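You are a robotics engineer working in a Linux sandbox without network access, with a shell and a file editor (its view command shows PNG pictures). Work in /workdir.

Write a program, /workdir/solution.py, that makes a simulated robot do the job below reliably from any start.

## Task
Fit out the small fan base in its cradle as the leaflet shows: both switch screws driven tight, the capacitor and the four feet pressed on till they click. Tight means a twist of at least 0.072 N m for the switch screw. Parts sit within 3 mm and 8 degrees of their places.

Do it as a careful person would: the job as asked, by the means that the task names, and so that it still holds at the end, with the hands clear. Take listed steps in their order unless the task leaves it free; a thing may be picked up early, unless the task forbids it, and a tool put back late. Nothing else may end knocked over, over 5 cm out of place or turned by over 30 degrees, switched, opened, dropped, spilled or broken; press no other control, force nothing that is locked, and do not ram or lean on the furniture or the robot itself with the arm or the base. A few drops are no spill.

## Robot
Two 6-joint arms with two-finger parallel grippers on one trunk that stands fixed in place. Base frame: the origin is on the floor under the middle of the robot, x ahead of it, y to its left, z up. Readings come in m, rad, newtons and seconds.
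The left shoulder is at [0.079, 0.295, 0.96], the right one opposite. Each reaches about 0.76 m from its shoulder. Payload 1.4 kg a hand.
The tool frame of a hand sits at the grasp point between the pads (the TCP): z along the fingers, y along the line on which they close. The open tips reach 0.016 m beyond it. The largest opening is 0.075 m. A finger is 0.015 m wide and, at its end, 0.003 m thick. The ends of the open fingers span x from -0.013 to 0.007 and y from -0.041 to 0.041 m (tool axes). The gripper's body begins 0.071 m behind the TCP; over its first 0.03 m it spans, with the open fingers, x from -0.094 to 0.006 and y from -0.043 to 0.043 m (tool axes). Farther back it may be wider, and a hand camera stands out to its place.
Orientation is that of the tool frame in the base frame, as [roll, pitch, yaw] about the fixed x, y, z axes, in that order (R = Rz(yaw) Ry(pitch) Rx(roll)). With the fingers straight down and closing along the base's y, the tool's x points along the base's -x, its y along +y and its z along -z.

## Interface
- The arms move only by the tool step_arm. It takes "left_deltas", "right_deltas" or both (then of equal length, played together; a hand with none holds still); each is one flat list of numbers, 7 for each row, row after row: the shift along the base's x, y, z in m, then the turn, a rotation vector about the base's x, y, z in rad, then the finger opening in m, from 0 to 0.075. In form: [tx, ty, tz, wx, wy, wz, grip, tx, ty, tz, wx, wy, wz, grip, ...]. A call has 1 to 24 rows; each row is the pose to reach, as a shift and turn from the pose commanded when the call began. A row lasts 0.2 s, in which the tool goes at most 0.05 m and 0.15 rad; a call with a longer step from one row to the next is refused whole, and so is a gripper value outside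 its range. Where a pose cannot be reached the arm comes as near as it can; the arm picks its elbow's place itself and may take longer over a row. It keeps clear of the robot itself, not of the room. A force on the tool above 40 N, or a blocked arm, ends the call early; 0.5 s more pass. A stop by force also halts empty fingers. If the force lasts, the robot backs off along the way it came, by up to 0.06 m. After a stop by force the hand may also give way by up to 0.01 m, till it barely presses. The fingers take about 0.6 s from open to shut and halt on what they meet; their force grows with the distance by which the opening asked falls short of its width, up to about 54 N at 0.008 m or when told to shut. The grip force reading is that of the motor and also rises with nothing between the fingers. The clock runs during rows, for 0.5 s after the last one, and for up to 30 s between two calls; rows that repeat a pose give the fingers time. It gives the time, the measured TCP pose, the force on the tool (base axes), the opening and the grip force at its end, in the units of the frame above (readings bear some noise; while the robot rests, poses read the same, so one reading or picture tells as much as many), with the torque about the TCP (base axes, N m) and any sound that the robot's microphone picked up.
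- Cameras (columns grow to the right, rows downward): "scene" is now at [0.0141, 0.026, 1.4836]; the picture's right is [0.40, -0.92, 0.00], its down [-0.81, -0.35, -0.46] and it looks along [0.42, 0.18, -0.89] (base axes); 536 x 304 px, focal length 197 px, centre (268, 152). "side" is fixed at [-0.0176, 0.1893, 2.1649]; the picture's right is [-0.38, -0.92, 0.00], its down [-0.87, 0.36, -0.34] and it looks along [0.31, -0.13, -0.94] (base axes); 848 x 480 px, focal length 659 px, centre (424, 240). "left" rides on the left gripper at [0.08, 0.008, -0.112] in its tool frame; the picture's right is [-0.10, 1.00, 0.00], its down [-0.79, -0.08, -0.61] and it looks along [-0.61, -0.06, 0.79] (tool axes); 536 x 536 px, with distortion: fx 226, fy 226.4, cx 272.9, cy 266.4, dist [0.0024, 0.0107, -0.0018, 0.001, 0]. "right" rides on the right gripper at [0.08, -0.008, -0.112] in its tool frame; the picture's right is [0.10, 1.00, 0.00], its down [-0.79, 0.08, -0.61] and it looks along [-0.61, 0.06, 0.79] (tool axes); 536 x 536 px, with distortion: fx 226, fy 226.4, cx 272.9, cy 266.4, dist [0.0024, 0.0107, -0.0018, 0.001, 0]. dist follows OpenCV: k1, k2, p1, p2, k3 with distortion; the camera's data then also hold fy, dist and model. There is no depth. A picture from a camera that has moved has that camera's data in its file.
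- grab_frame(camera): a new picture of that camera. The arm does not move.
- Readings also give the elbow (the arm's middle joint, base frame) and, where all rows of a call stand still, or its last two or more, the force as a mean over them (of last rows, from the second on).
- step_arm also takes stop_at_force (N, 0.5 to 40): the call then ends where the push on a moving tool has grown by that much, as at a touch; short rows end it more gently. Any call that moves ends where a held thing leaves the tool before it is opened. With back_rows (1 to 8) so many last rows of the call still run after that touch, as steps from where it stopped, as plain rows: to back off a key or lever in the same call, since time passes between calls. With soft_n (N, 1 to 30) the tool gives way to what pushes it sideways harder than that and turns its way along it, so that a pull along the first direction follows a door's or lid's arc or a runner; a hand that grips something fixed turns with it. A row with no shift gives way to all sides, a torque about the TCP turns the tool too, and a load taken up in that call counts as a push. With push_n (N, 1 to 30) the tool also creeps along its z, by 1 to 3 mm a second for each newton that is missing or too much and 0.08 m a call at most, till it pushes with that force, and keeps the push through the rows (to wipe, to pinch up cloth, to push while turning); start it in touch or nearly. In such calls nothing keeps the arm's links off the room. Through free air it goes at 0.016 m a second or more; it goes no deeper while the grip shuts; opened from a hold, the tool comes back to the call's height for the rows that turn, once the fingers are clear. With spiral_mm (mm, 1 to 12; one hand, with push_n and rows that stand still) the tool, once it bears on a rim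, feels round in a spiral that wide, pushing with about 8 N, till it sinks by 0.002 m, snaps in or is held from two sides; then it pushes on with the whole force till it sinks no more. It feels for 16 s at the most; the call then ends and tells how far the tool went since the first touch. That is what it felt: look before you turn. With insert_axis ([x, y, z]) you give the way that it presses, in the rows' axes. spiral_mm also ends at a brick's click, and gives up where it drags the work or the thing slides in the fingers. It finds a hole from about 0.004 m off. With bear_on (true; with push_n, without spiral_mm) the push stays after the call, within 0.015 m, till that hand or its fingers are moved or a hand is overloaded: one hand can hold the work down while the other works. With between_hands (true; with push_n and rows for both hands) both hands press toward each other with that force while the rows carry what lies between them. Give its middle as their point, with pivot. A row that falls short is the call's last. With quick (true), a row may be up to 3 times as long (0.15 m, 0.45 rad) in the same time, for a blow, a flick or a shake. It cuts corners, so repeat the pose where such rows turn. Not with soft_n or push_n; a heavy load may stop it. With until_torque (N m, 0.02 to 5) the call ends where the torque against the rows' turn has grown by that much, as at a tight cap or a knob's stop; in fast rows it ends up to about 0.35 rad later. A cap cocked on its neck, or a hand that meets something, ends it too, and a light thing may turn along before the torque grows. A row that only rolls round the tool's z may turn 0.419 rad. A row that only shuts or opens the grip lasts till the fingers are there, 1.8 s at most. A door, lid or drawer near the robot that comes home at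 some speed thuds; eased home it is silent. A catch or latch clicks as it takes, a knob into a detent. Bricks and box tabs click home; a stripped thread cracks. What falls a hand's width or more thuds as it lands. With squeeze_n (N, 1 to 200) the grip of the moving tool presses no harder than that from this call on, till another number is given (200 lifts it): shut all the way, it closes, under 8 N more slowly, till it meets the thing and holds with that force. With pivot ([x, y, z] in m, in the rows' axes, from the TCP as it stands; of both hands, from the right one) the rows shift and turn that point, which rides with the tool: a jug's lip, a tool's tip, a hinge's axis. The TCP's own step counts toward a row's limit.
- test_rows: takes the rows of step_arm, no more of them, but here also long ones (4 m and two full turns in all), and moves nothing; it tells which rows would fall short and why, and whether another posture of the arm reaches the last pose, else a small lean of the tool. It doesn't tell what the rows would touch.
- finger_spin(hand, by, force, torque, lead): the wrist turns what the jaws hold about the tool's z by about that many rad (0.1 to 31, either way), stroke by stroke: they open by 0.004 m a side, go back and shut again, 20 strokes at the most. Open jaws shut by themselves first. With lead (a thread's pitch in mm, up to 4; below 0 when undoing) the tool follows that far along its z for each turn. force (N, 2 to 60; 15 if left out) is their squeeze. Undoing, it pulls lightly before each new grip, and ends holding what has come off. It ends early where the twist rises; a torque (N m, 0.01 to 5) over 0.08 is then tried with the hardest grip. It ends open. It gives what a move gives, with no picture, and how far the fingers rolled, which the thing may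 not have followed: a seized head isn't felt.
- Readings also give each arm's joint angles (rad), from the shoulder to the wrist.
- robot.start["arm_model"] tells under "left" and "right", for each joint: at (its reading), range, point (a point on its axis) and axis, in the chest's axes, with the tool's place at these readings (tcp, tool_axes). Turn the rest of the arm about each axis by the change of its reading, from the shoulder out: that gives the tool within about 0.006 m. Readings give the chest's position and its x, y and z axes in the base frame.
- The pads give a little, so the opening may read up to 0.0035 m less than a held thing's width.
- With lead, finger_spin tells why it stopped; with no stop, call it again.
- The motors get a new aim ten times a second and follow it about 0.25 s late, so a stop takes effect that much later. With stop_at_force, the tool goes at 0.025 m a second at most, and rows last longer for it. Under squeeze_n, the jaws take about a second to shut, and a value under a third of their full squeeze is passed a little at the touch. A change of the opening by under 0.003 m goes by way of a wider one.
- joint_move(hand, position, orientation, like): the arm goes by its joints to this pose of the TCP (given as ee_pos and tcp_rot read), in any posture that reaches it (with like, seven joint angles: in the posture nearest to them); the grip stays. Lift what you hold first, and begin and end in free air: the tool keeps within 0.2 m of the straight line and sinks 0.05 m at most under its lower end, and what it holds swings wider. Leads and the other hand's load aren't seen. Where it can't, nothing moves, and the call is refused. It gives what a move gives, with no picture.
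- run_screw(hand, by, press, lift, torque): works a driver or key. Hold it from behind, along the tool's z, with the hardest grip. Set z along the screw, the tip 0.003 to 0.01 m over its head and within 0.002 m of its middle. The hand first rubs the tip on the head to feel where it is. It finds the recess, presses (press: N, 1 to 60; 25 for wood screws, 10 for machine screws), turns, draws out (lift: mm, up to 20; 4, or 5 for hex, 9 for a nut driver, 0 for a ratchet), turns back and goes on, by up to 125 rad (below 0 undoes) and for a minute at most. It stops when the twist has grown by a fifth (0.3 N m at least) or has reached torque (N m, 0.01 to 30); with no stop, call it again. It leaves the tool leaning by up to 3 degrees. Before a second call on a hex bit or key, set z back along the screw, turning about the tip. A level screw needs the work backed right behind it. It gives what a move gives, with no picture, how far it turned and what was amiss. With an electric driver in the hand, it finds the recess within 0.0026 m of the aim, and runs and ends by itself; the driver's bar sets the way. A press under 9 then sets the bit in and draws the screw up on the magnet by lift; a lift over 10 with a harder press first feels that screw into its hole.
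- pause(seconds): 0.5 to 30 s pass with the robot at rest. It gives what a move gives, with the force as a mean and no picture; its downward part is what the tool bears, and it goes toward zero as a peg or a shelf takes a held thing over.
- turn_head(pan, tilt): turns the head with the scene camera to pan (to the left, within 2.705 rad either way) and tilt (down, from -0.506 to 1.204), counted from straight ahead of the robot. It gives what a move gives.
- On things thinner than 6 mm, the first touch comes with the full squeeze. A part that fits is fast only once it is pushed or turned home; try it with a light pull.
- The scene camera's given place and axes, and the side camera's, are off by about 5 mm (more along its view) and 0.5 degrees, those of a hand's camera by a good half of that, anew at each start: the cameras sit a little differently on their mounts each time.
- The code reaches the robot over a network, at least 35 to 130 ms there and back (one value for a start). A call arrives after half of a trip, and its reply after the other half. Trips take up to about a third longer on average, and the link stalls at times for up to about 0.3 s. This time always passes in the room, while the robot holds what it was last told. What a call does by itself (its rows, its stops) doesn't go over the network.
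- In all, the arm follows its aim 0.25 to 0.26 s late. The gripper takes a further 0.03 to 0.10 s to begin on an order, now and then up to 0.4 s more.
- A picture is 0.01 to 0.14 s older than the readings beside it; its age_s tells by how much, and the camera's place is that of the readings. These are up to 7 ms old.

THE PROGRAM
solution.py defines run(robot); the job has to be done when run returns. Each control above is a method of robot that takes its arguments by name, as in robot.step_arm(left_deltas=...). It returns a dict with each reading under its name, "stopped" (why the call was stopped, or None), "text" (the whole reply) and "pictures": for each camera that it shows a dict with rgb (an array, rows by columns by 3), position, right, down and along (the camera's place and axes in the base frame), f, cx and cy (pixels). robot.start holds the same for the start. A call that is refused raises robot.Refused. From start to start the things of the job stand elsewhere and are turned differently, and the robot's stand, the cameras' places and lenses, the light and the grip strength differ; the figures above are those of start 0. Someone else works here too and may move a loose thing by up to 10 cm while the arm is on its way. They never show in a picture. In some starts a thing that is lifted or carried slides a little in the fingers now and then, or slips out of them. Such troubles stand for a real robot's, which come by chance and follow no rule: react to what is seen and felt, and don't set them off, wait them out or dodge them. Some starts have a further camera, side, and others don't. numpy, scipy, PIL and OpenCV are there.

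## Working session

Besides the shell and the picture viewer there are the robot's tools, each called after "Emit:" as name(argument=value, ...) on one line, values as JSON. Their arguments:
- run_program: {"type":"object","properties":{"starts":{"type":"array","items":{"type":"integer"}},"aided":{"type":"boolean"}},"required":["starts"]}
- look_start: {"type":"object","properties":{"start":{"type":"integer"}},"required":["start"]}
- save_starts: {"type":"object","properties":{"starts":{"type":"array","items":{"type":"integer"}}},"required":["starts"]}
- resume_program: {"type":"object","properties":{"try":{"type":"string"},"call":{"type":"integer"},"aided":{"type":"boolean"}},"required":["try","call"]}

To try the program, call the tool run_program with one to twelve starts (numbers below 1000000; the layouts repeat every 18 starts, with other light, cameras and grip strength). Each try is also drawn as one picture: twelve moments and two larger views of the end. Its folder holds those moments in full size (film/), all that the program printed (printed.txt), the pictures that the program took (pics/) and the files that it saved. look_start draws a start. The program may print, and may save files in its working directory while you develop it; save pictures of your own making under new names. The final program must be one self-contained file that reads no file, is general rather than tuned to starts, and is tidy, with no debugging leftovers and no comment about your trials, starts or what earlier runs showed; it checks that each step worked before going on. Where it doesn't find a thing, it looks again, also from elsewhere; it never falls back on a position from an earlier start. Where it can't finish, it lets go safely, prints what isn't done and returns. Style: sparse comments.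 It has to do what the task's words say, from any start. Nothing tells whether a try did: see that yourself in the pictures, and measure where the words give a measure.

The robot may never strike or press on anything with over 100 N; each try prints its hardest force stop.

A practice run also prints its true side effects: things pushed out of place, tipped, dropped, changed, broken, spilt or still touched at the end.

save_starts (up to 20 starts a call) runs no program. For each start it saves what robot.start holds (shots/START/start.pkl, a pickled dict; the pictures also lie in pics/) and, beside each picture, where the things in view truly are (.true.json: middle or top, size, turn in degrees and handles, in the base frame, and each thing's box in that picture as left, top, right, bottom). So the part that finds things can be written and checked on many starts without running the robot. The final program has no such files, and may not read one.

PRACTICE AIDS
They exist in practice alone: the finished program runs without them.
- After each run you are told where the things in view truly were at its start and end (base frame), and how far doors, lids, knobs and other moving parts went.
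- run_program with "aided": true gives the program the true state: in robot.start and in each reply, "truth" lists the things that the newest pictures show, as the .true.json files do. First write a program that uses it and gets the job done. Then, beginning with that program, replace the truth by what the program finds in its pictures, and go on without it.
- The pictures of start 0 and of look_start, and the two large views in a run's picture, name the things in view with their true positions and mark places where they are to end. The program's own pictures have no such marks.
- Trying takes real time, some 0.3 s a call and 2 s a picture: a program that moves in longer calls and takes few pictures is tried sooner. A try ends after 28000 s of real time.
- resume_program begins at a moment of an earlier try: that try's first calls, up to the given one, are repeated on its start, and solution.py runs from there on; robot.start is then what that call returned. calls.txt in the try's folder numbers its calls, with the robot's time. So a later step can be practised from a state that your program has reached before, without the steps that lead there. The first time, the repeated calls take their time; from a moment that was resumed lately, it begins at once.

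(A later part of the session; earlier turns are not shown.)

```bash
cd /workdir; cat src/arm.py src/world.py
```

```text
# ---------------------------------------------------------------- the arms

FRICTION = np.array([9, 30, 18, 16, 16, 12]) * 1e-3
SHAKE = FRICTION * (1, 1, -1, 1, 1, 1)
STIFFNESS = np.array([80, 80, 80, 40, 10, 10.0])
LOWEST, HIGHEST = np.array([-9, -9, 0.42, -9, -9, -9]), np.array([9, 9, 2.55, 9, 9, 9])
OPEN = 0.075


class Trouble(Exception):
    pass


def gravity_torque(chain, F):
    tau = np.zeros(6)
    at = np.array([apply(M, p) for M, p in zip(F, chain.P)])
    ax = np.array([M[:3, :3] @ a for M, a in zip(F, chain.A)])
    masses = ((1, chain.P[1] + (0, 0, 0.13), 1.47), (2, chain.P[2] + (-0.05, 0, 0.12), 0.98), (3, chain.P[3] + (0, 0, 0.04), 0.47),
              (4, chain.wrist, 0.4), (5, apply(chain.home, (-0.04, 0, -0.09)), 0.6))
    for i, p, m in masses:
        lever = apply(F[i], p) - at[:i + 1]
        tau[:i + 1] += 9.81 * m * (ax[:i + 1, 1] * lever[:, 0] - ax[:i + 1, 0] * lever[:, 1])
    return tau


class Arm:
    # errors: joint zeros, sag, gear play, the shoulder's place, the camera's place (6 each)
    USUAL = np.r_[[0] * 6, 0, 0.5, 1.5, 3.5, 3.5, 0, -2.6, -1.8, -0.5, -0.8, -2, -1.4, [0] * 12] * 1e-3
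    SPREAD = np.r_[8, 12, 12, 50, 25, 45, 0.1, 0.5, 1, 2, 4, 0.1, 0.4, [0.8] * 5, 2, 2, 2, 2, 2, 0.1, 3, 3, 3, 5, 5, 5] * 1e-3

    def __init__(self, robot, name):
        self.robot, self.name, self.chain = robot, name, Chain(robot.start, name)
        self.side, self.root = self.chain.side, self.chain.P[0]
        self.note(robot.start)
        self.lens = inv(self.chain.fk(self.q)) @ View(robot.start['pictures'][name]).told
        self.errors, self.sure = self.USUAL.copy(), None
        self.sent, self.aim, self.grip = self.chain.fk(self.q), self.q, min(self.gap, OPEN)
        self.play, self.bias, self.load = np.zeros(6), np.zeros(6), None
        self.tint = np.array([0.12, -0.23])

    def note(self, reply):
        R = Rotation.from_euler('xyz', reply[self.name + '_tcp_rot']).as_matrix()
        self.q = self.chain.ik(pose(R, reply[self.name + '_ee_pos']))[0]
        self.gap, self.reply = reply[self.name + '_finger_gap'], reply

    # where the hand truly is

    def links(self, q, play, tau=None):
        e = self.errors
        tau = gravity_torque(self.chain, self.chain.frames(q)) if tau is None else tau
        stand = pose(None, self.root) @ twist(e[18:24]) @ pose(None, -self.root)
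        return stand, q + e[:6] + e[6:12] * tau + e[12:18] * play

    def tool(self, q=None):
        stand, true = self.links(self.q, self.play) if q is None else self.links(q, 0)
        return stand @ self.chain.fk(true)

    def mount(self):
        return self.lens @ twist(self.errors[24:])

    def reach(self, tools):
        """For the tool's poses the true joint angles, and the room left to the limits."""
        true, room = self.chain.ik(pose(None, self.root) @ inv(twist(self.errors[18:24])) @ pose(None, -self.root) @ tools)
        q = true - self.errors[:6]
        limits = np.minimum(q - np.maximum(self.chain.lo + FRICTION, LOWEST), np.minimum(self.chain.hi - FRICTION, HIGHEST) - q)
        return true, np.minimum(limits.min(-1), np.where(room < 0, room, 9))

    def solve(self, T):
        """The readings at which the tool is at T, and the room left."""
        true, room = self.reach(T)
        return 2 * true - self.links(true, 0)[1], room

    def measure_mount(self, views):
        """The fingers in the pictures tell how the camera sits on the hand."""
        bare = [copy.copy(v) for v in views]
        for v in bare:
            v.T, v.hiders = self.lens, []
        fit = fit_edges([finger_outline(v.gap / MM) for v in bare], np.eye(4), bare, Arm.SPREAD[24:], (12, 10, 8, 6, 4, 3, 2, 1.5, 1.5))
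        if fit.share > 0.5:
            blur = 9 * np.linalg.inv(fit.info + np.eye(6) * 1e2) + np.diag([0.25e-3] * 3 + [1e-3] * 3) ** 2
            A = adjoint(self.lens)
            self.sure = untwist(inv(self.lens) @ inv(fit.T) @ self.lens), A.T @ np.linalg.inv(blur) @ A

    def balls(self, gap=None):
        hand = hand_balls(round((self.grip if gap is None else gap) / MM), self.side)
        if self.load is None:
            return hand
        pts = apply(self.load.held, self.load.shape.skin)
        return np.vstack([hand, np.c_[pts, np.zeros(len(pts))]])

    # moving

    def send(self, aims, grip=None, **options):
        """One row for each of these motor aims, and more where a step would be too long."""
        self.grip = self.grip if grip is None else float(np.clip(grip, 0, OPEN))
        far = 2.8 if options.get('quick') else 0.95
        poses, last = [], self.sent
        for q in aims:
            T = self.chain.fk(np.clip(q, np.maximum(self.chain.lo + 0.003, LOWEST - 0.13), self.chain.hi - 0.003))
            d = untwist(inv(last) @ T)
            n = max(1, math.ceil(max(np.linalg.norm(d[:3]) / 0.05, np.linalg.norm(d[3:]) / 0.15) / far))
            poses += [between(last, T, k / n) for k in range(1, n + 1)]
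            last = T
        text = ''
        while poses:
            rows = [np.r_[T[:3, 3] - self.sent[:3, 3], rotvec(T[:3, :3] @ self.sent[:3, :3].T), self.grip] for T in poses[:24]]
            n = next((i for i, r in enumerate(rows) if np.linalg.norm(r[3:6]) > 2.8), len(rows))
            self.note(self.robot.step_arm(**{self.name + '_deltas': np.ravel(rows[:n]).tolist()}, **options))
            self.sent, poses, text = poses[n - 1], poses[n:], text + self.reply['text']
            if self.reply['stopped']:
                break
        self.aim = aims[-1]
        return text

    def follow(self, path, grip=None, pace=1.0, rest=1):
        """Along the joint path, with the friction made up for."""
        aims, at = [], self.q
        for q in path:
            d = untwist(inv(self.chain.fk(at)) @ self.chain.fk(q))
            n = max(1, math.ceil(max(np.linalg.norm(d[:3]) / 0.04, np.linalg.norm(d[3:]) / 0.125, abs(q - at).max() / 0.16) / pace))
            for k in range(1, n + 1):
                self.play = np.clip(self.play + (q - at) / n / 0.003, -1, 1)
                aims.append(at + (q - at) * k / n + self.bias + 0.9 * FRICTION * self.play)
            at = q
        self.send(aims + aims[-1:] * rest, grip)
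        return not self.reply['stopped'] and (abs(self.q - at) < 1.5 * FRICTION + 0.02).all()

    def shake(self, path, strength, grip=None):
        """Along the joint path while the motors rock to and fro, which frees the joints from their friction."""
        n = len(strength)
        knots = np.linspace(0, n - 1, len(path))
        middle = np.array([np.interp(np.arange(n), knots, column) for column in np.array(path).T]).T + self.bias
        aims = [q + SHAKE * s * (-1) ** i for i, (q, s) in enumerate(zip(middle, strength)) for _ in (0, 1)]
        self.play = np.zeros(6)
        return self.send(aims + [middle[-1]], grip, quick=True)

    def glide(self, T, grip=None, learn=True):
        """A short, exact move."""
        q = self.solve(T)[0]
        way = [self.solve(between(self.tool(), T, s))[0] for s in (0.5, 1)]
        n = int(np.clip(np.linalg.norm((self.tool() - T)[:3, 3]) / 0.007, 0, 4))
        self.shake([(self.q + way[0]) / 2, way[0], q] + [q] * 3 if n else [q], np.r_[[1.3] * n, np.linspace(1.4, 0.8, 7)], grip)
        if learn:
            self.bias += np.clip(q - self.q, -0.012, 0.012) * 0.6
        return np.linalg.norm((self.tool() - T)[:3, 3])

    def pushing(self, q, force, at=None):
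        """The motor aim that presses with this force while the joints stay at q."""
        lever = np.zeros(3) if at is None else at - self.tool(q)[:3, 3]
        return q + self.chain.jacobian(q).T @ np.r_[force, np.cross(lever, force)] / STIFFNESS

    def fingers(self, grip, **options):
        return self.send([self.aim] * 2, grip, **options)

    def anchor(self):
        """Make the commanded pose known again."""
        T = self.chain.fk(self.q)
        like = list(self.reply[self.name + '_joint angles'])
        turn = Rotation.from_matrix(T[:3, :3]).as_euler('xyz').tolist()
        try:
            self.note(self.robot.joint_move(hand=self.name, position=T[:3, 3].tolist(), orientation=turn, like=like))
        except self.robot.Refused:
            pass
        self.sent, self.aim = T, self.chain.ik(T)[0]

    def picture(self):
        view = View(self.robot.grab_frame(camera=self.name)['pictures'][self.name])
        view.arm, view.q, view.play, view.gap = self, self.q, self.play, self.gap
        self.aim_view(view)
        return view

    def aim_view(self, view):
        stand, true = self.links(view.q, view.play)
        view.tool = stand @ self.chain.fk(true)
        view.T = view.tool @ self.mount()
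        view.hiders = [(hand_shape(round(view.gap / MM)), view.tool, 0.0012)]


class Rig:
    """Learns the arms' errors and the base's place from every picture that shows the base."""

    def __init__(self, arms, base):
        self.arms, self.base, self.sightings = arms, base, []

    def add(self, view, fit):
        tau = gravity_torque(view.arm.chain, view.arm.chain.frames(view.q))
        blur = 4 * np.linalg.inv(fit.info + np.eye(6) * 1e2) + np.diag([0.25e-3] * 3 + [0.6e-3] * 3) ** 2
        self.sightings.append((view.arm, view.q, view.play, tau, inv(view.T) @ fit.T, blur))
        for _ in range(3 if len(self.sightings) < 16 else 1):
            self.improve()

    def improve(self):
        H, b = np.diag(np.r_[[Arm.SPREAD[k % 30] ** -2 for k in range(60)], 1e2, 1e2, 1e1]), np.zeros(63)
        for i, arm in enumerate(self.arms):
            own = slice(30 * i, 30 * i + 30)
            b[own] = (arm.USUAL - arm.errors) / arm.SPREAD ** 2
            if arm.sure is not None:
                lens = slice(30 * i + 24, 30 * i + 30)
                H[lens, lens] += arm.sure[1]
                b[lens] += arm.sure[1] @ (arm.sure[0] - arm.errors[24:])
        back = inv(self.base)
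        for arm, q, play, tau, seen, blur in self.sightings:
            stand, true = arm.links(q, play, tau)
            F = [back @ stand @ M for M in arm.chain.frames(true)]
            camera = F[-1] @ arm.chain.home @ arm.mount()
            ax = np.array([M[:3, :3] @ a for M, a in zip(F, arm.chain.A)])
            joints = np.c_[np.cross([apply(M, p) for M, p in zip(F, arm.chain.P)], ax), ax].T
            J, k = np.zeros((6, 63)), 30 * self.arms.index(arm)
            J[:, k:k + 30] = np.hstack([joints, joints * tau, joints * play, adjoint(back @ pose(None, arm.root)), adjoint(camera)])
            J[:, 60:] = -np.eye(6)[:, [0, 1, 5]]
            r = untwist(camera @ seen)
            W = np.linalg.inv(blur + joints @ joints.T * 1e-3 ** 2)
            if sum(s[0] is arm for s in self.sightings) > 3:
                W = W / max(1, r @ W @ r / 20) ** 0.8
            H += J.T @ W @ J
            b -= J.T @ W @ r
        x = np.linalg.solve(H, b)
        for i, arm in enumerate(self.arms):
            arm.errors = arm.errors + x[30 * i:30 * i + 30]
        self.base = self.base @ flat(x[60], x[61], 0, x[62])


# ---------------------------------------------------------------- the bench

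TRUNK = Shape().prism(rect(300, 400, 0, (-20, 0)), 0, 1600, edges='')
for _y in (-300, 300):
    TRUNK.prism(disc(130, (60, _y), 8), 800, 1010, edges='')
TRUNK.done()
LEAFLET = Shape().prism(rect(300, 520, 0, (310, 0)), 0, 260, rect(120, 520, 0, (400, 0)), edges='').done()


class Thing:
    """T: its pose while it lies somewhere. held: its pose in the tool frame while a hand has it."""

    def __init__(self, name, T=None):
        self.name, self.kind, self.shape = name, KINDS[name], KINDS[name].shape
        self.T, self.held, self.rest, self.fitted = T, None, 0, False

    @property
    def at(self):
        return apply(self.T, self.kind.middle)


class Bench:
    """What is known to stand where, and the ways round it."""

    def __init__(self, robot):
        self.robot = robot
        self.arms = [Arm(robot, name) for name in HANDS]
        self.rig, self.things, self.ceiling, self.clutter = None, [], TABLE + 0.16, None
        self.rng = np.random.default_rng(0)

    @property
    def base(self):
        return self.rig.base

    def other(self, arm):
        return self.arms[arm is self.arms[0]]

    def solids(self):
        fixed = [(shape, self.base) for shape in (BASE, CRADLE, LEAFLET)] if self.rig else []
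        return fixed + [(t.shape, t.T) for t in self.things if t.T is not None]

    def room(self, arm, tools, balls=None, but=None, alone=False):
        """For each of the tool's poses the least distance of the hand from everything else."""
        tools, balls = np.reshape(tools, (-1, 4, 4)), arm.balls() if balls is None else balls
        pts = (balls[:, :3] @ tools[:, :3, :3].transpose(0, 2, 1) + tools[:, None, :3, 3]).reshape(-1, 3)
        r = np.tile(balls[:, 3], len(tools))
        d = pts[:, 2] - self.ceiling
        for shape, T in self.solids() + [(TRUNK, np.eye(4))]:
            if but is None or T is not but.T:
                near = np.nonzero(np.linalg.norm(pts - apply(T, shape.ball[:3]), axis=1) < shape.ball[3] + r + 0.04)[0]
                if len(near):
                    d[near] = np.minimum(d[near], shape.depth(apply(inv(T), pts[near])))
        if self.clutter is not None:
            d = np.minimum(d, self.clutter.distance(pts))
        if alone:
            return (d - r).reshape(len(tools), -1).min(1)
        other = self.other(arm)
        F = other.chain.frames(other.q)
        forearm = np.linspace(apply(F[2], other.chain.P[2]), apply(F[3], other.chain.P[3]), 6)
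        hand = other.balls()
        obstacles = np.r_[np.c_[apply(other.tool(), hand[:, :3]), hand[:, 3]], np.c_[forearm, np.full(6, 0.05)]]
        near = np.nonzero(np.linalg.norm(pts - obstacles[:, :3].mean(0), axis=1) < 0.35)[0]
        if len(near):
            d[near] = np.minimum(d[near], (cdist(pts[near], obstacles[:, :3]) - obstacles[:, 3]).min(1))
        return (d - r).reshape(len(tools), -1).min(1)

    def free(self, arm, a, b, margin):
        n = int(abs(b - a).max() / 0.06) + 3
        s = np.linspace(0, 1, n)
        room = self.room(arm, [arm.tool(a + k * (b - a)) for k in s])
        way = np.linalg.norm((arm.tool(a) - arm.tool(b))[:3, 3]) + 0.1 * abs(b - a).max()
        needed = np.minimum(margin, np.minimum(room[0] + 0.3 * way * s, room[-1] + 0.3 * way * (1 - s)) - 0.002)
        return (room >= needed).all()

    def raised(self, arm, q, rise):
        T = arm.tool(q)
        inward = unit(np.r_[arm.root[:2] - T[:2, 3], 0])
        for pull in (0, 0.15, 0.3, 0.6):
            up, room = arm.solve(shifted(T, (EZ + inward * pull) * rise))
            if room > 0:
                return up
        return q

    def route(self, arm, goal, margin=0.025):
        rises = sorted(((a, b) for a in (0, 0.04, 0.08, 0.14) for b in (0, 0.04, 0.08, 0.14)), key=sum)
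        for hub in (False, True):
            for a, b in rises:
                way = [self.raised(arm, arm.q, a)] * (a > 0) + [self.raised(arm, goal, b)] * (b > 0) + [goal]
                if hub:
                    middle = (arm.q + goal) / 2
                    way.insert(int(a > 0), np.r_[middle[0], 0.25, 1.3, 1.3, middle[4:]])
                if all(self.free(arm, p, q, margin) for p, q in zip([arm.q] + way, way)):
                    return way
        return None

    def travel(self, arm, goal, grip=None, may_clear=True):
        for _ in range(3):
            way = self.route(arm, goal)
            if way is None and may_clear:
                self.park(self.other(arm))
                way = self.route(arm, goal)
            if way is None:
                raise Trouble('no free way for the %s arm' % arm.name)
            if arm.follow(way, grip):
                return
            arm.anchor()
        raise Trouble('the %s arm does not get where it is sent' % arm.name)

    def park(self, arm):
        self.travel(arm, np.array([0.95 * arm.side * arm.chain.A[0, 2], -0.1, 1.55, 1.2, math.pi / 2, 0]), may_clear=False)

    # looking

    def outlooks(self, arm, target, distance, spin=None, tilt=None, merit=None):
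        """Postures from which the arm's camera sees the point, the best first."""
        n, u = 2500, self.rng.uniform
        heading = math.atan2(*(target - arm.root)[1::-1]) + u(-0.5, 0.5, n) * (spin is None)
        turn = u(-2.2, 2.2, n) if spin is None else spin + u(-0.3, 0.3, n)
        lean = u(-0.3, 1.0, n) if tilt is None else tilt + u(-0.15, 0.15, n)
        R = Rotation.from_euler('ZYZ', np.c_[heading, -lean, turn]).as_matrix() @ DOWN
        aside, far = u(-0.4, 0.4, n), distance / u(0.4, 1, n)
        ray = np.einsum('nij,nj->ni', R, np.c_[u(-0.42, -0.12, n), aside, np.ones(n)])
        ray /= np.linalg.norm(ray, axis=1)[:, None]
        eyes, tools = target - ray * far[:, None], np.tile(np.eye(4), (n, 1, 1))
        tools[:, :3, :3], tools[:, :3, 3] = R, eyes - R @ arm.lens[:3, 3]
        q, room = arm.reach(tools)
        ok = np.nonzero((room > 0.05) & (ray[:, 2] < -0.3))[0]
        cost = far / distance / (-ray[:, 2] if merit is None else 1) + aside ** 2 + 0.08 * abs(q - arm.q).max(1)
        ok = ok[np.argsort(cost[ok])][:400]
        if len(ok):
            ok = ok[self.room(arm, tools[ok]) > 0.03][:100]
        if merit is not None:
            ok = sorted(ok, key=lambda k: -merit(eyes[k]) / (1 + aside[k] ** 2))
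        return [arm.solve(tools[k])[0] for k in ok[:12]]

    def face(self, arm, target, distance, **how):
        for q in self.outlooks(arm, np.asarray(target), distance, **how):
            if self.route(arm, q) is not None:
                self.travel(arm, q)
                return True
        return False

    def look_at(self, arm, target, distance, **how):
        return self.look(arm) if self.face(arm, target, distance, **how) else None

    def dress(self, view):
        view.arm.aim_view(view)
        view.hiders += [(t.shape, t.T, 0.0008) for t in self.things if t.T is not None]
        other = self.other(view.arm)
        view.hiders.append((hand_shape(round(view.beside[1] / MM)), view.beside[0], 0.003))
        for arm, tool in ((view.arm, view.tool), (other, view.beside[0])):
            if arm.load:
                view.hiders.append((arm.load.shape, tool @ arm.load.held, 0.002))

    def look(self, arm, learn=True):
        """Take a picture; view.base is where the base stands in it, if it shows."""
        view = arm.picture()
        view.beside = self.other(arm).tool(), self.other(arm).gap
        self.dress(view)
        view.base, view.share = None, 0.0
        if len(view.visible(BASE, self.base)) > 150:
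            known = sum(s[0] is arm for s in self.rig.sightings) > 3
            fit = fit_edges(BASE, self.base, [view], [0.006] * 3 + [0.02] * 3, (5, 4, 3, 2, 1.5, 1.5)) if known else None
            if fit is None or fit.share < 0.6:
                guess = view.T @ inv(swing_to_match(BASE, self.base, view, 42, (-0.1, -0.05, 0, 0.05, 0.1))) @ self.base
                other = fit_edges(BASE, guess, [view], [0.02] * 3 + [0.1] * 3, (10, 8, 6, 5, 4, 3, 2, 2, 1.5, 1.5))
                fit = other if fit is None or other.share > fit.share + 0.1 else fit
            view.share = fit.share
            if fit.share > 0.5:
                seen = inv(view.T) @ fit.T
                if learn:
                    self.rig.add(view, fit)
                    self.dress(view)
                view.base, view.info = view.T @ seen, fit.info
        return view

    def find_base(self):
        pan, tilt = self.robot.start['head pan, tilt']
        for turn in (0, 0.4, -0.4, 0.8, -0.8):
            self.robot.turn_head(pan=pan + turn, tilt=tilt)
            view = View(self.robot.grab_frame(camera='scene')['pictures']['scene'])
            hsv = cv2.cvtColor(view.rgb, cv2.COLOR_RGB2HSV)
            teal = (abs(hsv[..., 0] - 92.0) < 9) & (hsv[..., 1] > 90) & (hsv[..., 2] > 30)
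            outlines = cv2.findContours(teal.astype(np.uint8), cv2.RETR_EXTERNAL, cv2.CHAIN_APPROX_NONE)[0]
            for outline in sorted(outlines, key=cv2.contourArea, reverse=True)[:3]:
                middle, size, angle = cv2.minAreaRect(view.on_level(outline[:, 0], TABLE + 0.075)[:, :2].astype(np.float32))
                if 0.13 < min(size) < 0.2 and 0.18 < max(size) < 0.25:
                    yaw = math.radians(angle + 90 * (size[0] > size[1]))
                    yaw += math.pi * (np.dot(middle, (math.cos(yaw), math.sin(yaw))) < 0)
                    self.rig = Rig(self.arms, flat(*middle, TABLE, yaw))
                    return
        raise Trouble('the fan base is not in sight')
```

```bash
cd /workdir; cat src/find.py src/plan.py
```

```text
# ---------------------------------------------------------------- finding the parts

COMPASS = np.array([[math.cos(a), math.sin(a)] for a in np.arange(16) * math.pi / 8])
FAMILY = {GREY: (GREY, BENCH), RED: (RED,), YELLOW: (YELLOW,), BLUE: (BLUE,), GREEN: (GREEN, MAT), WOOD: (WOOD,)}


def paint(view, mask, shape, T, value=1):
    M = inv(view.T) @ T
    for corners in shape.corners:
        X = apply(M, corners)
        if (X[:, 2] > 0.005).sum() > 2:
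            uv = view.pixels(X[X[:, 2] > 0.005])
            cv2.fillConvexPoly(mask, cv2.convexHull(np.round(uv * 8).astype(np.int32)), value, shift=3)
    return mask


def grown(mask, by):
    return cv2.dilate(mask.astype(np.uint8), cv2.getStructuringElement(cv2.MORPH_ELLIPSE, (2 * by + 1,) * 2)) > 0


def sort_colours(view):
    """Gives the view a colour name for each pixel, its shade against the bench, and a mask of what stands out."""
    L = np.log(view.img + 6)
    hue = np.stack([L[..., 0] - L[..., 1], L[..., 2] - L[..., 1]], -1)
    bright, arm = hue[::4, ::4][L[::4, ::4, 1] > 4.5], view.arm
    tint = arm.tint
    for within in (0.1, 0.07, 0.05, 0.05):
        near = bright[np.linalg.norm(bright - tint, axis=1) < within]
        tint = np.median(near, 0) if len(near) > 1200 else tint
    arm.tint = arm.tint + (tint - arm.tint) * 0.5
    view.colour = cdist((hue - tint).reshape(-1, 2), HUES, 'sqeuclidean').argmin(1).reshape(hue.shape[:2])
    light, plain = L[::4, ::4, 1], (view.colour[::4, ::4] == BENCH) & (L[::4, ::4, 1] > 4.2)
    weight = plain
    for _ in range(2):
        share = cv2.GaussianBlur(weight.astype(np.float32), (0, 0), 7)
        level = (cv2.GaussianBlur(light * weight, (0, 0), 7) + 5e-3) / (share + 1e-3)
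        weight = plain & (abs(light - level) < 0.2)
    view.shade = L[..., 1] - cv2.resize(level, L.shape[1::-1])
    view.odd = (view.colour != BENCH) | (view.shade < -0.6) | (view.shade > 0.22)


class Blob:
    def __init__(self, view, pixels, unsure):
        reach = pixels @ COMPASS.T
        ends = pixels[reach.argmax(0)]
        self.reach, self.middle = reach.max(0) + 0.4, pixels.mean(0)
        self.sure = ~unsure[ends[:, 1], ends[:, 0]]
        self.shade = np.median(view.shade[pixels[:, 1], pixels[:, 0]])


def blobs(view, colour, hidden):
    mask = view.odd & np.isin(view.colour, FAMILY[colour]) & ~hidden
    others = view.odd & ~mask & ~hidden & (cv2.erode(view.odd.astype(np.uint8), np.ones((5, 5))) > 0)
    strong = np.isin(view.colour, (RED, YELLOW, BLUE, TEAL, GREEN, WOOD)) & others
    strong = cv2.morphologyEx(strong.astype(np.uint8), cv2.MORPH_OPEN, np.ones((4, 4)))
    if colour == GREY:
        mask &= ~grown(strong & (view.colour != WOOD), 2)
    unsure = grown(hidden, 2) | (grown(strong, 3) if colour == GREY else False) | (grown(others, 2) if colour == WOOD else False)
    unsure[:3], unsure[-3:], unsure[:, :3], unsure[:, -3:] = True, True, True, True
    solid = cv2.morphologyEx(mask.astype(np.uint8), cv2.MORPH_CLOSE, np.ones((3, 3)))
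    if colour != GREY:
        solid = cv2.morphologyEx(solid, cv2.MORPH_OPEN, np.ones((3, 3)))
    count, names, stats, _ = cv2.connectedComponentsWithStats(solid)
    for k in np.nonzero(stats[1:, 4] > 14)[0] + 1:
        x, y, w, h = stats[k, :4]
        yield Blob(view, np.argwhere(names[y:y + h, x:x + w] == k)[:, ::-1] + (x, y), unsure)


def guesses(view, blob, kind, floor):
    """Ways the part could lie to cover the blob, as (misfit, rest, pose), the best first."""
    out = []
    if blob.sure.sum() < 9:
        return out
    for index, rest in enumerate(kind.rests):
        upright = abs(rest[2, 2]) > 0.99
        yaws = np.arange(0, 2 * math.pi / (len(kind.turns) if upright else 1) - 1e-6, math.pi / 12)
        turned_ = np.array([flat(0, 0, floor, a) @ rest for a in yaws])
        pts = kind.blob @ turned_[:, :3, :3].transpose(0, 2, 1) + turned_[:, None, :3, 3]
        level = (pts[0, :, 2].max() + pts[0, :, 2].min()) / 2
        middle, weight = np.tile(blob.middle, (len(yaws), 1)), blob.sure + 0.02
        solver = np.linalg.pinv(COMPASS * weight[:, None]) * weight
        for turn in range(3):
            at = view.on_level(middle, level) * (1, 1, 0)
            uv = view.project((pts + at[:, None]).reshape(-1, 3)).reshape(len(yaws), -1, 2)
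            reach = (uv @ COMPASS.T).max(1)
            step = (blob.reach - reach) @ solver.T
            left = blob.reach - reach - step @ COMPASS.T
            left -= np.clip(np.average(left, 1, weight), -0.5, 0.5 if kind.colour == GREY else 1.2)[:, None]
            size = (reach[:, :8] + reach[:, 8:]).mean(1)
            misfit = np.sqrt(np.mean(np.where(blob.sure, left, np.maximum(left, 0)) ** 2, 1) * 16 / blob.sure.sum()) / (size + 10)
            middle = middle + step
            if misfit.min() > 0.2:
                break
        at = view.on_level(middle, level) * (1, 1, 0)
        dips = np.nonzero((misfit <= np.roll(misfit, 1)) & (misfit <= np.roll(misfit, -1)) & (misfit < 0.085))[0]
        out += [(misfit[k], index, shifted(turned_[k], at[k])) for k in dips]
    return sorted(out, key=lambda g: g[0] + 0.012 * (g[1] > 0))


def lying(kind, T, slack=0.004, spin=0.2):
    """The stiffness of a pose on the bench, for fit_edges."""
    R = np.kron(np.eye(2), T[:3, :3])
    height, lean = kind.give
    stiff = R.T @ np.diag(1 / np.square([slack, slack, height * MM, lean, lean, spin])) @ R
    stiff[5, 5] += 1e6 * kind.round
    return stiff


class Sighting:
    def __init__(self, name, rest, T, score, view):
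        self.name, self.rest, self.T, self.score, self.view = name, rest, T, score, view
        self.at = apply(T, KINDS[name].middle)
        self.weight = 1 / np.linalg.norm(self.at - view.T[:3, 3]) ** 2


def sightings(view, names, hidden, where, floor=TABLE):
    """The parts of these names that the picture may show at places which pass the test where."""
    out = []
    for colour in {KINDS[name].colour for name in names}:
        for blob in blobs(view, colour, hidden):
            if view.rays(blob.middle)[0, 2] > -0.15 or not where(view.on_level(blob.middle, floor + 0.012)[0]):
                continue
            options = [(misfit + 0.012 * (rest > 0), name, rest, T) for name in names
                       if KINDS[name].colour == colour and KINDS[name].off_shade(blob.shade) < 0.35
                       for misfit, rest, T in guesses(view, blob, KINDS[name], floor)[:3]]
            options.sort(key=lambda o: o[0])
            for misfit, name, rest, T in options[:4]:
                if misfit < options[0][0] + 0.03:
                    kind = KINDS[name]
                    reaches = (8, 6, 4, 3, 2, 1.5) if kind.shape.ball[3] > 0.04 else (3, 2, 1.5, 1.5)
                    fit = fit_edges(kind.shape, T, [view], lying(kind, T), reaches)
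                    score = fit.share - 7 * misfit - kind.off_shade(blob.shade) - 0.015 * (~blob.sure).sum()
                    out.append(Sighting(name, rest, fit.T, score, view))
                    out[-1].dbg = (fit.share, misfit, blob.shade, blob.sure.sum())
    return out


def agree(seen, wanted):
    """Sort sightings into things, the best attested first. wanted: how many there are of each name."""
    wanted, found = dict(wanted), []
    seen = [s for s in seen if s.score > 0.2]
    while True:
        best = (0.0, None)
        for seed in seen:
            if wanted.get(seed.name, 0) > 0:
                near, votes = 0.006 + 0.1 * KINDS[seed.name].shape.ball[3], {}
                for s in seen:
                    if (s.name, s.rest) == (seed.name, seed.rest) and np.linalg.norm(s.at - seed.at) < near:
                        votes[s.view] = max(votes.get(s.view, 0), (s.score - 0.2) ** 2 * s.weight * (0.75 if s.rest else 1))
                merit = sum(votes.values()) + (seed.score - 0.2) ** 2 * seed.weight
                best = (merit, seed) if merit > best[0] else best
        merit, seed = best
        if seed is None:
            return found
        seed.merit = merit
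        found.append(seed)
        wanted[seed.name] -= 1
        back, shape = inv(seed.T), KINDS[seed.name].shape
        seen = [s for s in seen if shape.depth(apply(back, [s.at]))[0] > 0.006 or {s.name, seed.name} == {'driver', 'tool block'}]


class Clutter:
    """The space taken by whatever else stands on the bench, carved out of the pictures."""
    STEP, LOW, CELLS = 0.005, np.array([-0.32, -0.56, 0.003]), (104, 200, 20)

    def __init__(self, base, views):
        self.back = inv(base)
        pts = apply(base, np.indices(self.CELLS).reshape(3, -1).T * self.STEP + self.LOW)
        empty, filled = np.zeros(len(pts), bool), np.zeros(len(pts), int)
        low = np.nonzero(pts[:, 2] < TABLE + 0.052)[0]
        for view, known in views:
            X = apply(inv(view.T), pts[low])
            uv = view.pixels(X)
            ok = view.inside(uv) & (X[:, 2] > 0.02) & (np.linalg.norm(X, axis=1) < 0.5)
            x, y = np.round(uv[ok]).astype(int).T
            odd = cv2.morphologyEx((view.odd & (view.colour != MAT)).astype(np.uint8), cv2.MORPH_OPEN, np.ones((3, 3))) > 0
            empty[low[ok]] |= ~grown(odd | known, 2)[y, x]
            filled[low[ok]] += (odd & ~known)[y, x]
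            low = low[~empty[low]]
        solid = ((filled > 1) & ~empty).reshape(self.CELLS)
        solid = ndimage.binary_opening(solid, np.ones((2, 2, 1)))
        self.field = ndimage.distance_transform_edt(~solid).astype(np.float32) * self.STEP - 0.002

    def distance(self, pts):
        cell = (apply(self.back, pts) - self.LOW) / self.STEP
        return ndimage.map_coordinates(self.field, cell.T, order=1, mode='nearest') + np.maximum(cell[:, 2] - self.CELLS[2], 0) * self.STEP


def screened(bench, view, things=()):
    """The pixels in which the robot, the fixtures or these things may stand."""
    if not hasattr(view, 'odd'):
        sort_colours(view)
    mask = np.zeros(view.odd.shape, np.uint8)
    paint(view, mask, hand_shape(round(view.gap / MM)), view.tool)
    paint(view, mask, hand_shape(round(view.beside[1] / MM)), view.beside[0])
    rest = paint(view, paint(view, mask * 0, BASE, bench.base), CRADLE, bench.base)
    for thing in things:
        paint(view, rest, thing.shape, thing.T)
    leaflet = grown(paint(view, mask * 0, LEAFLET, bench.base), 2) & ~np.isin(view.colour, (YELLOW, WOOD, BENCH))
    return grown(mask, 4) | grown(rest & (view.odd if not things else 1), 3 if things else 1) | leaflet


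def on_bench(bench, view):
    def test(p):
        x, y, _ = apply(inv(bench.base), p)
        return -0.33 < x < 0.3 and -0.55 < y < 0.42 and np.linalg.norm(p - view.T[:3, 3]) < 0.5
    return test


def survey(bench):
    """Calibrate both arms on the base, and find every part."""
    views = []
    for arm in bench.arms:
        arm.anchor()
        bench.park(arm)
    bench.find_base()
    for arm in bench.arms:
        own = []
        for spin, tilt, grip in ((0, 0.2, OPEN), (1.3, 0.2, 0.05), (-1.3, 0.2, 0.03), (0, 0.7, OPEN)):
            arm.grip = grip
            own.append(bench.look_at(arm, apply(bench.base, (0, 0, 0.06)), 0.24, spin=spin, tilt=tilt))
        spots = [(-0.16, 0.22), (-0.17, 0), (0.12, 0.06), (0.01, 0.28), (0.12, -0.12)] if arm.side > 0 else \
            [(-0.17, -0.12), (-0.14, -0.32), (0.1, -0.3), (0.1, -0.14)]
        own += [bench.look_at(arm, apply(bench.base, (*spot, 0)), 0.24) for spot in spots]
        own = [view for view in own if view is not None]
        arm.measure_mount(own)
        views += own
        bench.park(arm)
    for _ in range(3):
        bench.rig.improve()
    seen = []
    for view in views:
        bench.dress(view)
        view.hiders += [(BASE, bench.base, 0), (CRADLE, bench.base, 0)]
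        seen += sightings(view, list(KINDS), screened(bench, view), on_bench(bench, view))
    for s in agree(seen, {name: NUMBER.get(name, 1) for name in KINDS}):
        bench.things.append(Thing(s.name, s.T))
        bench.things[-1].rest = s.rest
    bench.clutter = Clutter(bench.base, [(view, screened(bench, view, bench.things)) for view in views])
    bench.ceiling, bench.front = TABLE, min(apply(inv(bench.base), t.at)[0] for t in bench.things)


# ---------------------------------------------------------------- choosing grips

def grip_costs(bench, arm, thing, T, slack, only=None):
    """For each grip of the thing at the pose T the least cost of having the hand there, and the tool's pose for it."""
    G, width, _ = thing.kind.grips
    tools = T @ thing.kind.turns[:, None] @ G
    cost = np.full(tools.shape[:2], np.inf)
    ok = (abs(tools[..., 2, 1]) < 0.125) & (tools[..., 2, 2] < 0.05) & (True if only is None else only)
    room = np.zeros(ok.shape)
    room[ok] = arm.reach(tools[ok])[1]
    for w in np.unique(width):
        some = (room > 0.01) & (width == w)
        if some.any():
            hand = tools[some]
            clear = bench.room(arm, hand, hand_balls(round((w + slack) / MM), arm.side), but=thing, alone=True)
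            eye = hand[:, :3, :3] @ unit(arm.lens[:3, 3])
            cost[some] = np.where(clear < 0.001, np.inf, (np.arccos(-hand[:, 2, 2]) / 0.9) ** 2 + (1 - eye[:, 2]) + 30 * hand[:, 2, 1] ** 2
                                  + 1.5 * np.maximum(0, 1 - room[some] / 0.25) ** 2 + 1.5 * np.maximum(0, 1 - clear / 0.004) ** 2)
    best = cost.argmin(0)
    return cost.min(0), tools[best, np.arange(len(G))]


def seat_costs(bench, arm, thing, seat):
    """As grip_costs for the part in its seat; where the fingers have no room there, they may let go a little above it."""
    best = None
    for drop in np.linspace(0, seat.drop, 4 if seat.drop else 1):
        cost, tools = grip_costs(bench, arm, thing, shifted(bench.base @ seat.T, EZ * drop), 0.005)
        cost = cost + drop * 120
        if best is None:
            best = [cost, tools, np.zeros(len(cost))]
        else:
            better = cost < best[0]
            best[0][better], best[1][better], best[2][better] = cost[better], tools[better], drop
    return best


def spare_spots(bench, thing):
    """Free places on the bench within easy reach of the left arm, of the right arm and of both."""
    grid = apply(bench.base, [(x, y, 0.004) for x in np.arange(bench.front, 0.1, 0.01) for y in np.arange(-0.42, 0.3, 0.01)])
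    ball = np.zeros((1, 4))
    saved, bench.ceiling = bench.ceiling, 0
    free = bench.room(None, [pose(None, p) for p in grid], ball, but=thing, alone=True) - thing.shape.ball[3]
    bench.ceiling = saved
    cramped = 3 * np.maximum(0, 0.03 - free) + 10 * (free < 0.008)
    away = [np.linalg.norm(grid[:, :2] - arm.root[:2], axis=1) for arm in bench.arms]
    scores = [abs(away[0] - 0.38), abs(away[1] - 0.38), np.maximum(*away)]
    return [grid[k] for k in {(score + cramped).argmin() for score in scores} if free[k] > 0.008]


class Move:
    """One arm takes the thing by a grip and brings the tool to a pose; the thing lies in the rest, or is in its seat if that is None."""

    def __init__(self, cost, arm, grip, take, put, rest, drop=0.0):
        self.cost, self.arm, self.grip, self.take, self.put, self.rest, self.drop = cost, arm, grip, take, put, rest, drop


def next_move(bench, thing, seat):
    """The first move of the cheapest way to the seat, which may lead over up to three spare places."""
    own = thing.kind.grips[2]
    here = [grip_costs(bench, arm, thing, thing.T, 0.009) for arm in bench.arms]
    there = [seat_costs(bench, arm, thing, seat) for arm in bench.arms]
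    start, goal = np.array([h[0] for h in here]) + own, np.array([t[0] for t in there])
    a, g = np.unravel_index((start + goal).argmin(), start.shape)
    best = Move((start + goal)[a, g], bench.arms[a], g, here[a][1][g], there[a][1][g], None, there[a][2][g])
    if best.cost > 6 and np.isfinite(start).any():
        stops = []
        for spot in spare_spots(bench, thing):
            for index, rest in enumerate(thing.kind.rests[:None if thing.rest else 1]):
                period = 2 * math.pi / (len(thing.kind.turns) if abs(rest[2, 2]) > 0.99 else 1)
                for yaw in np.arange(0, period - 1e-6, math.pi / 6):
                    both = [grip_costs(bench, arm, thing, flat(spot[0], spot[1], TABLE, yaw) @ rest, 0.009) for arm in bench.arms]
                    stops.append((np.array([b[0] for b in both]), [b[1] for b in both], index))
        costs = np.array([s[0].ravel() for s in stops]).reshape(len(stops), start.size)
        fare = np.tile(own, 2) + 1.5
        onward = (costs + goal.ravel() + fare).min(1)
        links = np.array([(costs + row + fare).min(1) for row in costs]).reshape(len(stops), len(stops))
        for _ in range(2 if stops else 0):
            onward = np.minimum(onward, (links + onward).min(1))
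        total = costs + start.ravel() + onward[:, None]
        if stops and total.min() < best.cost:
            k, a, g = np.unravel_index(total.argmin(), (len(stops),) + start.shape)
            best = Move(total.min(), bench.arms[a], g, here[a][1][g], stops[k][1][a][g], stops[k][2])
    best.dbg = start.min(1), goal.min(1)
    return best if np.isfinite(best.cost) else None


class Seat:
    """A part's place in the base. depth: how far it goes down after it first meets something. drop: how high it may be let go."""

    def __init__(self, name, x, y, z, depth, drop=0.0, push=0.0):
        self.name, self.T, self.depth, self.drop, self.push = name, flat(x * MM, y * MM, z * MM), depth * MM, drop * MM, push


SEATS = ([Seat(colour + ' key', -34, y, FLOOR - 12.5, 12.5, 4) for colour, y in (('red', 33), ('white', 11), ('yellow', -11), ('blue', -33))]
         + [Seat('switch', -34, 0, BOSS, 8.6)] + [Seat('screw', -34, y, BOSS - 4, 7) for y in (61, -61)]
         + [Seat('capacitor', 18, -47, FLOOR, 9, push=25), Seat('terminal', 6, 8, FLOOR, 10, 3), Seat('weight', 18, 55, FLOOR, 13, 3),
            Seat('grommet', 73.65, 0, 62.4, 17.6, 10), Seat('plate', 0, 0, POST, 3.2)]
         + [Seat('foot', x, y, RIM - 11.5, 11.5, push=25) for x, y in POSTS])
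```

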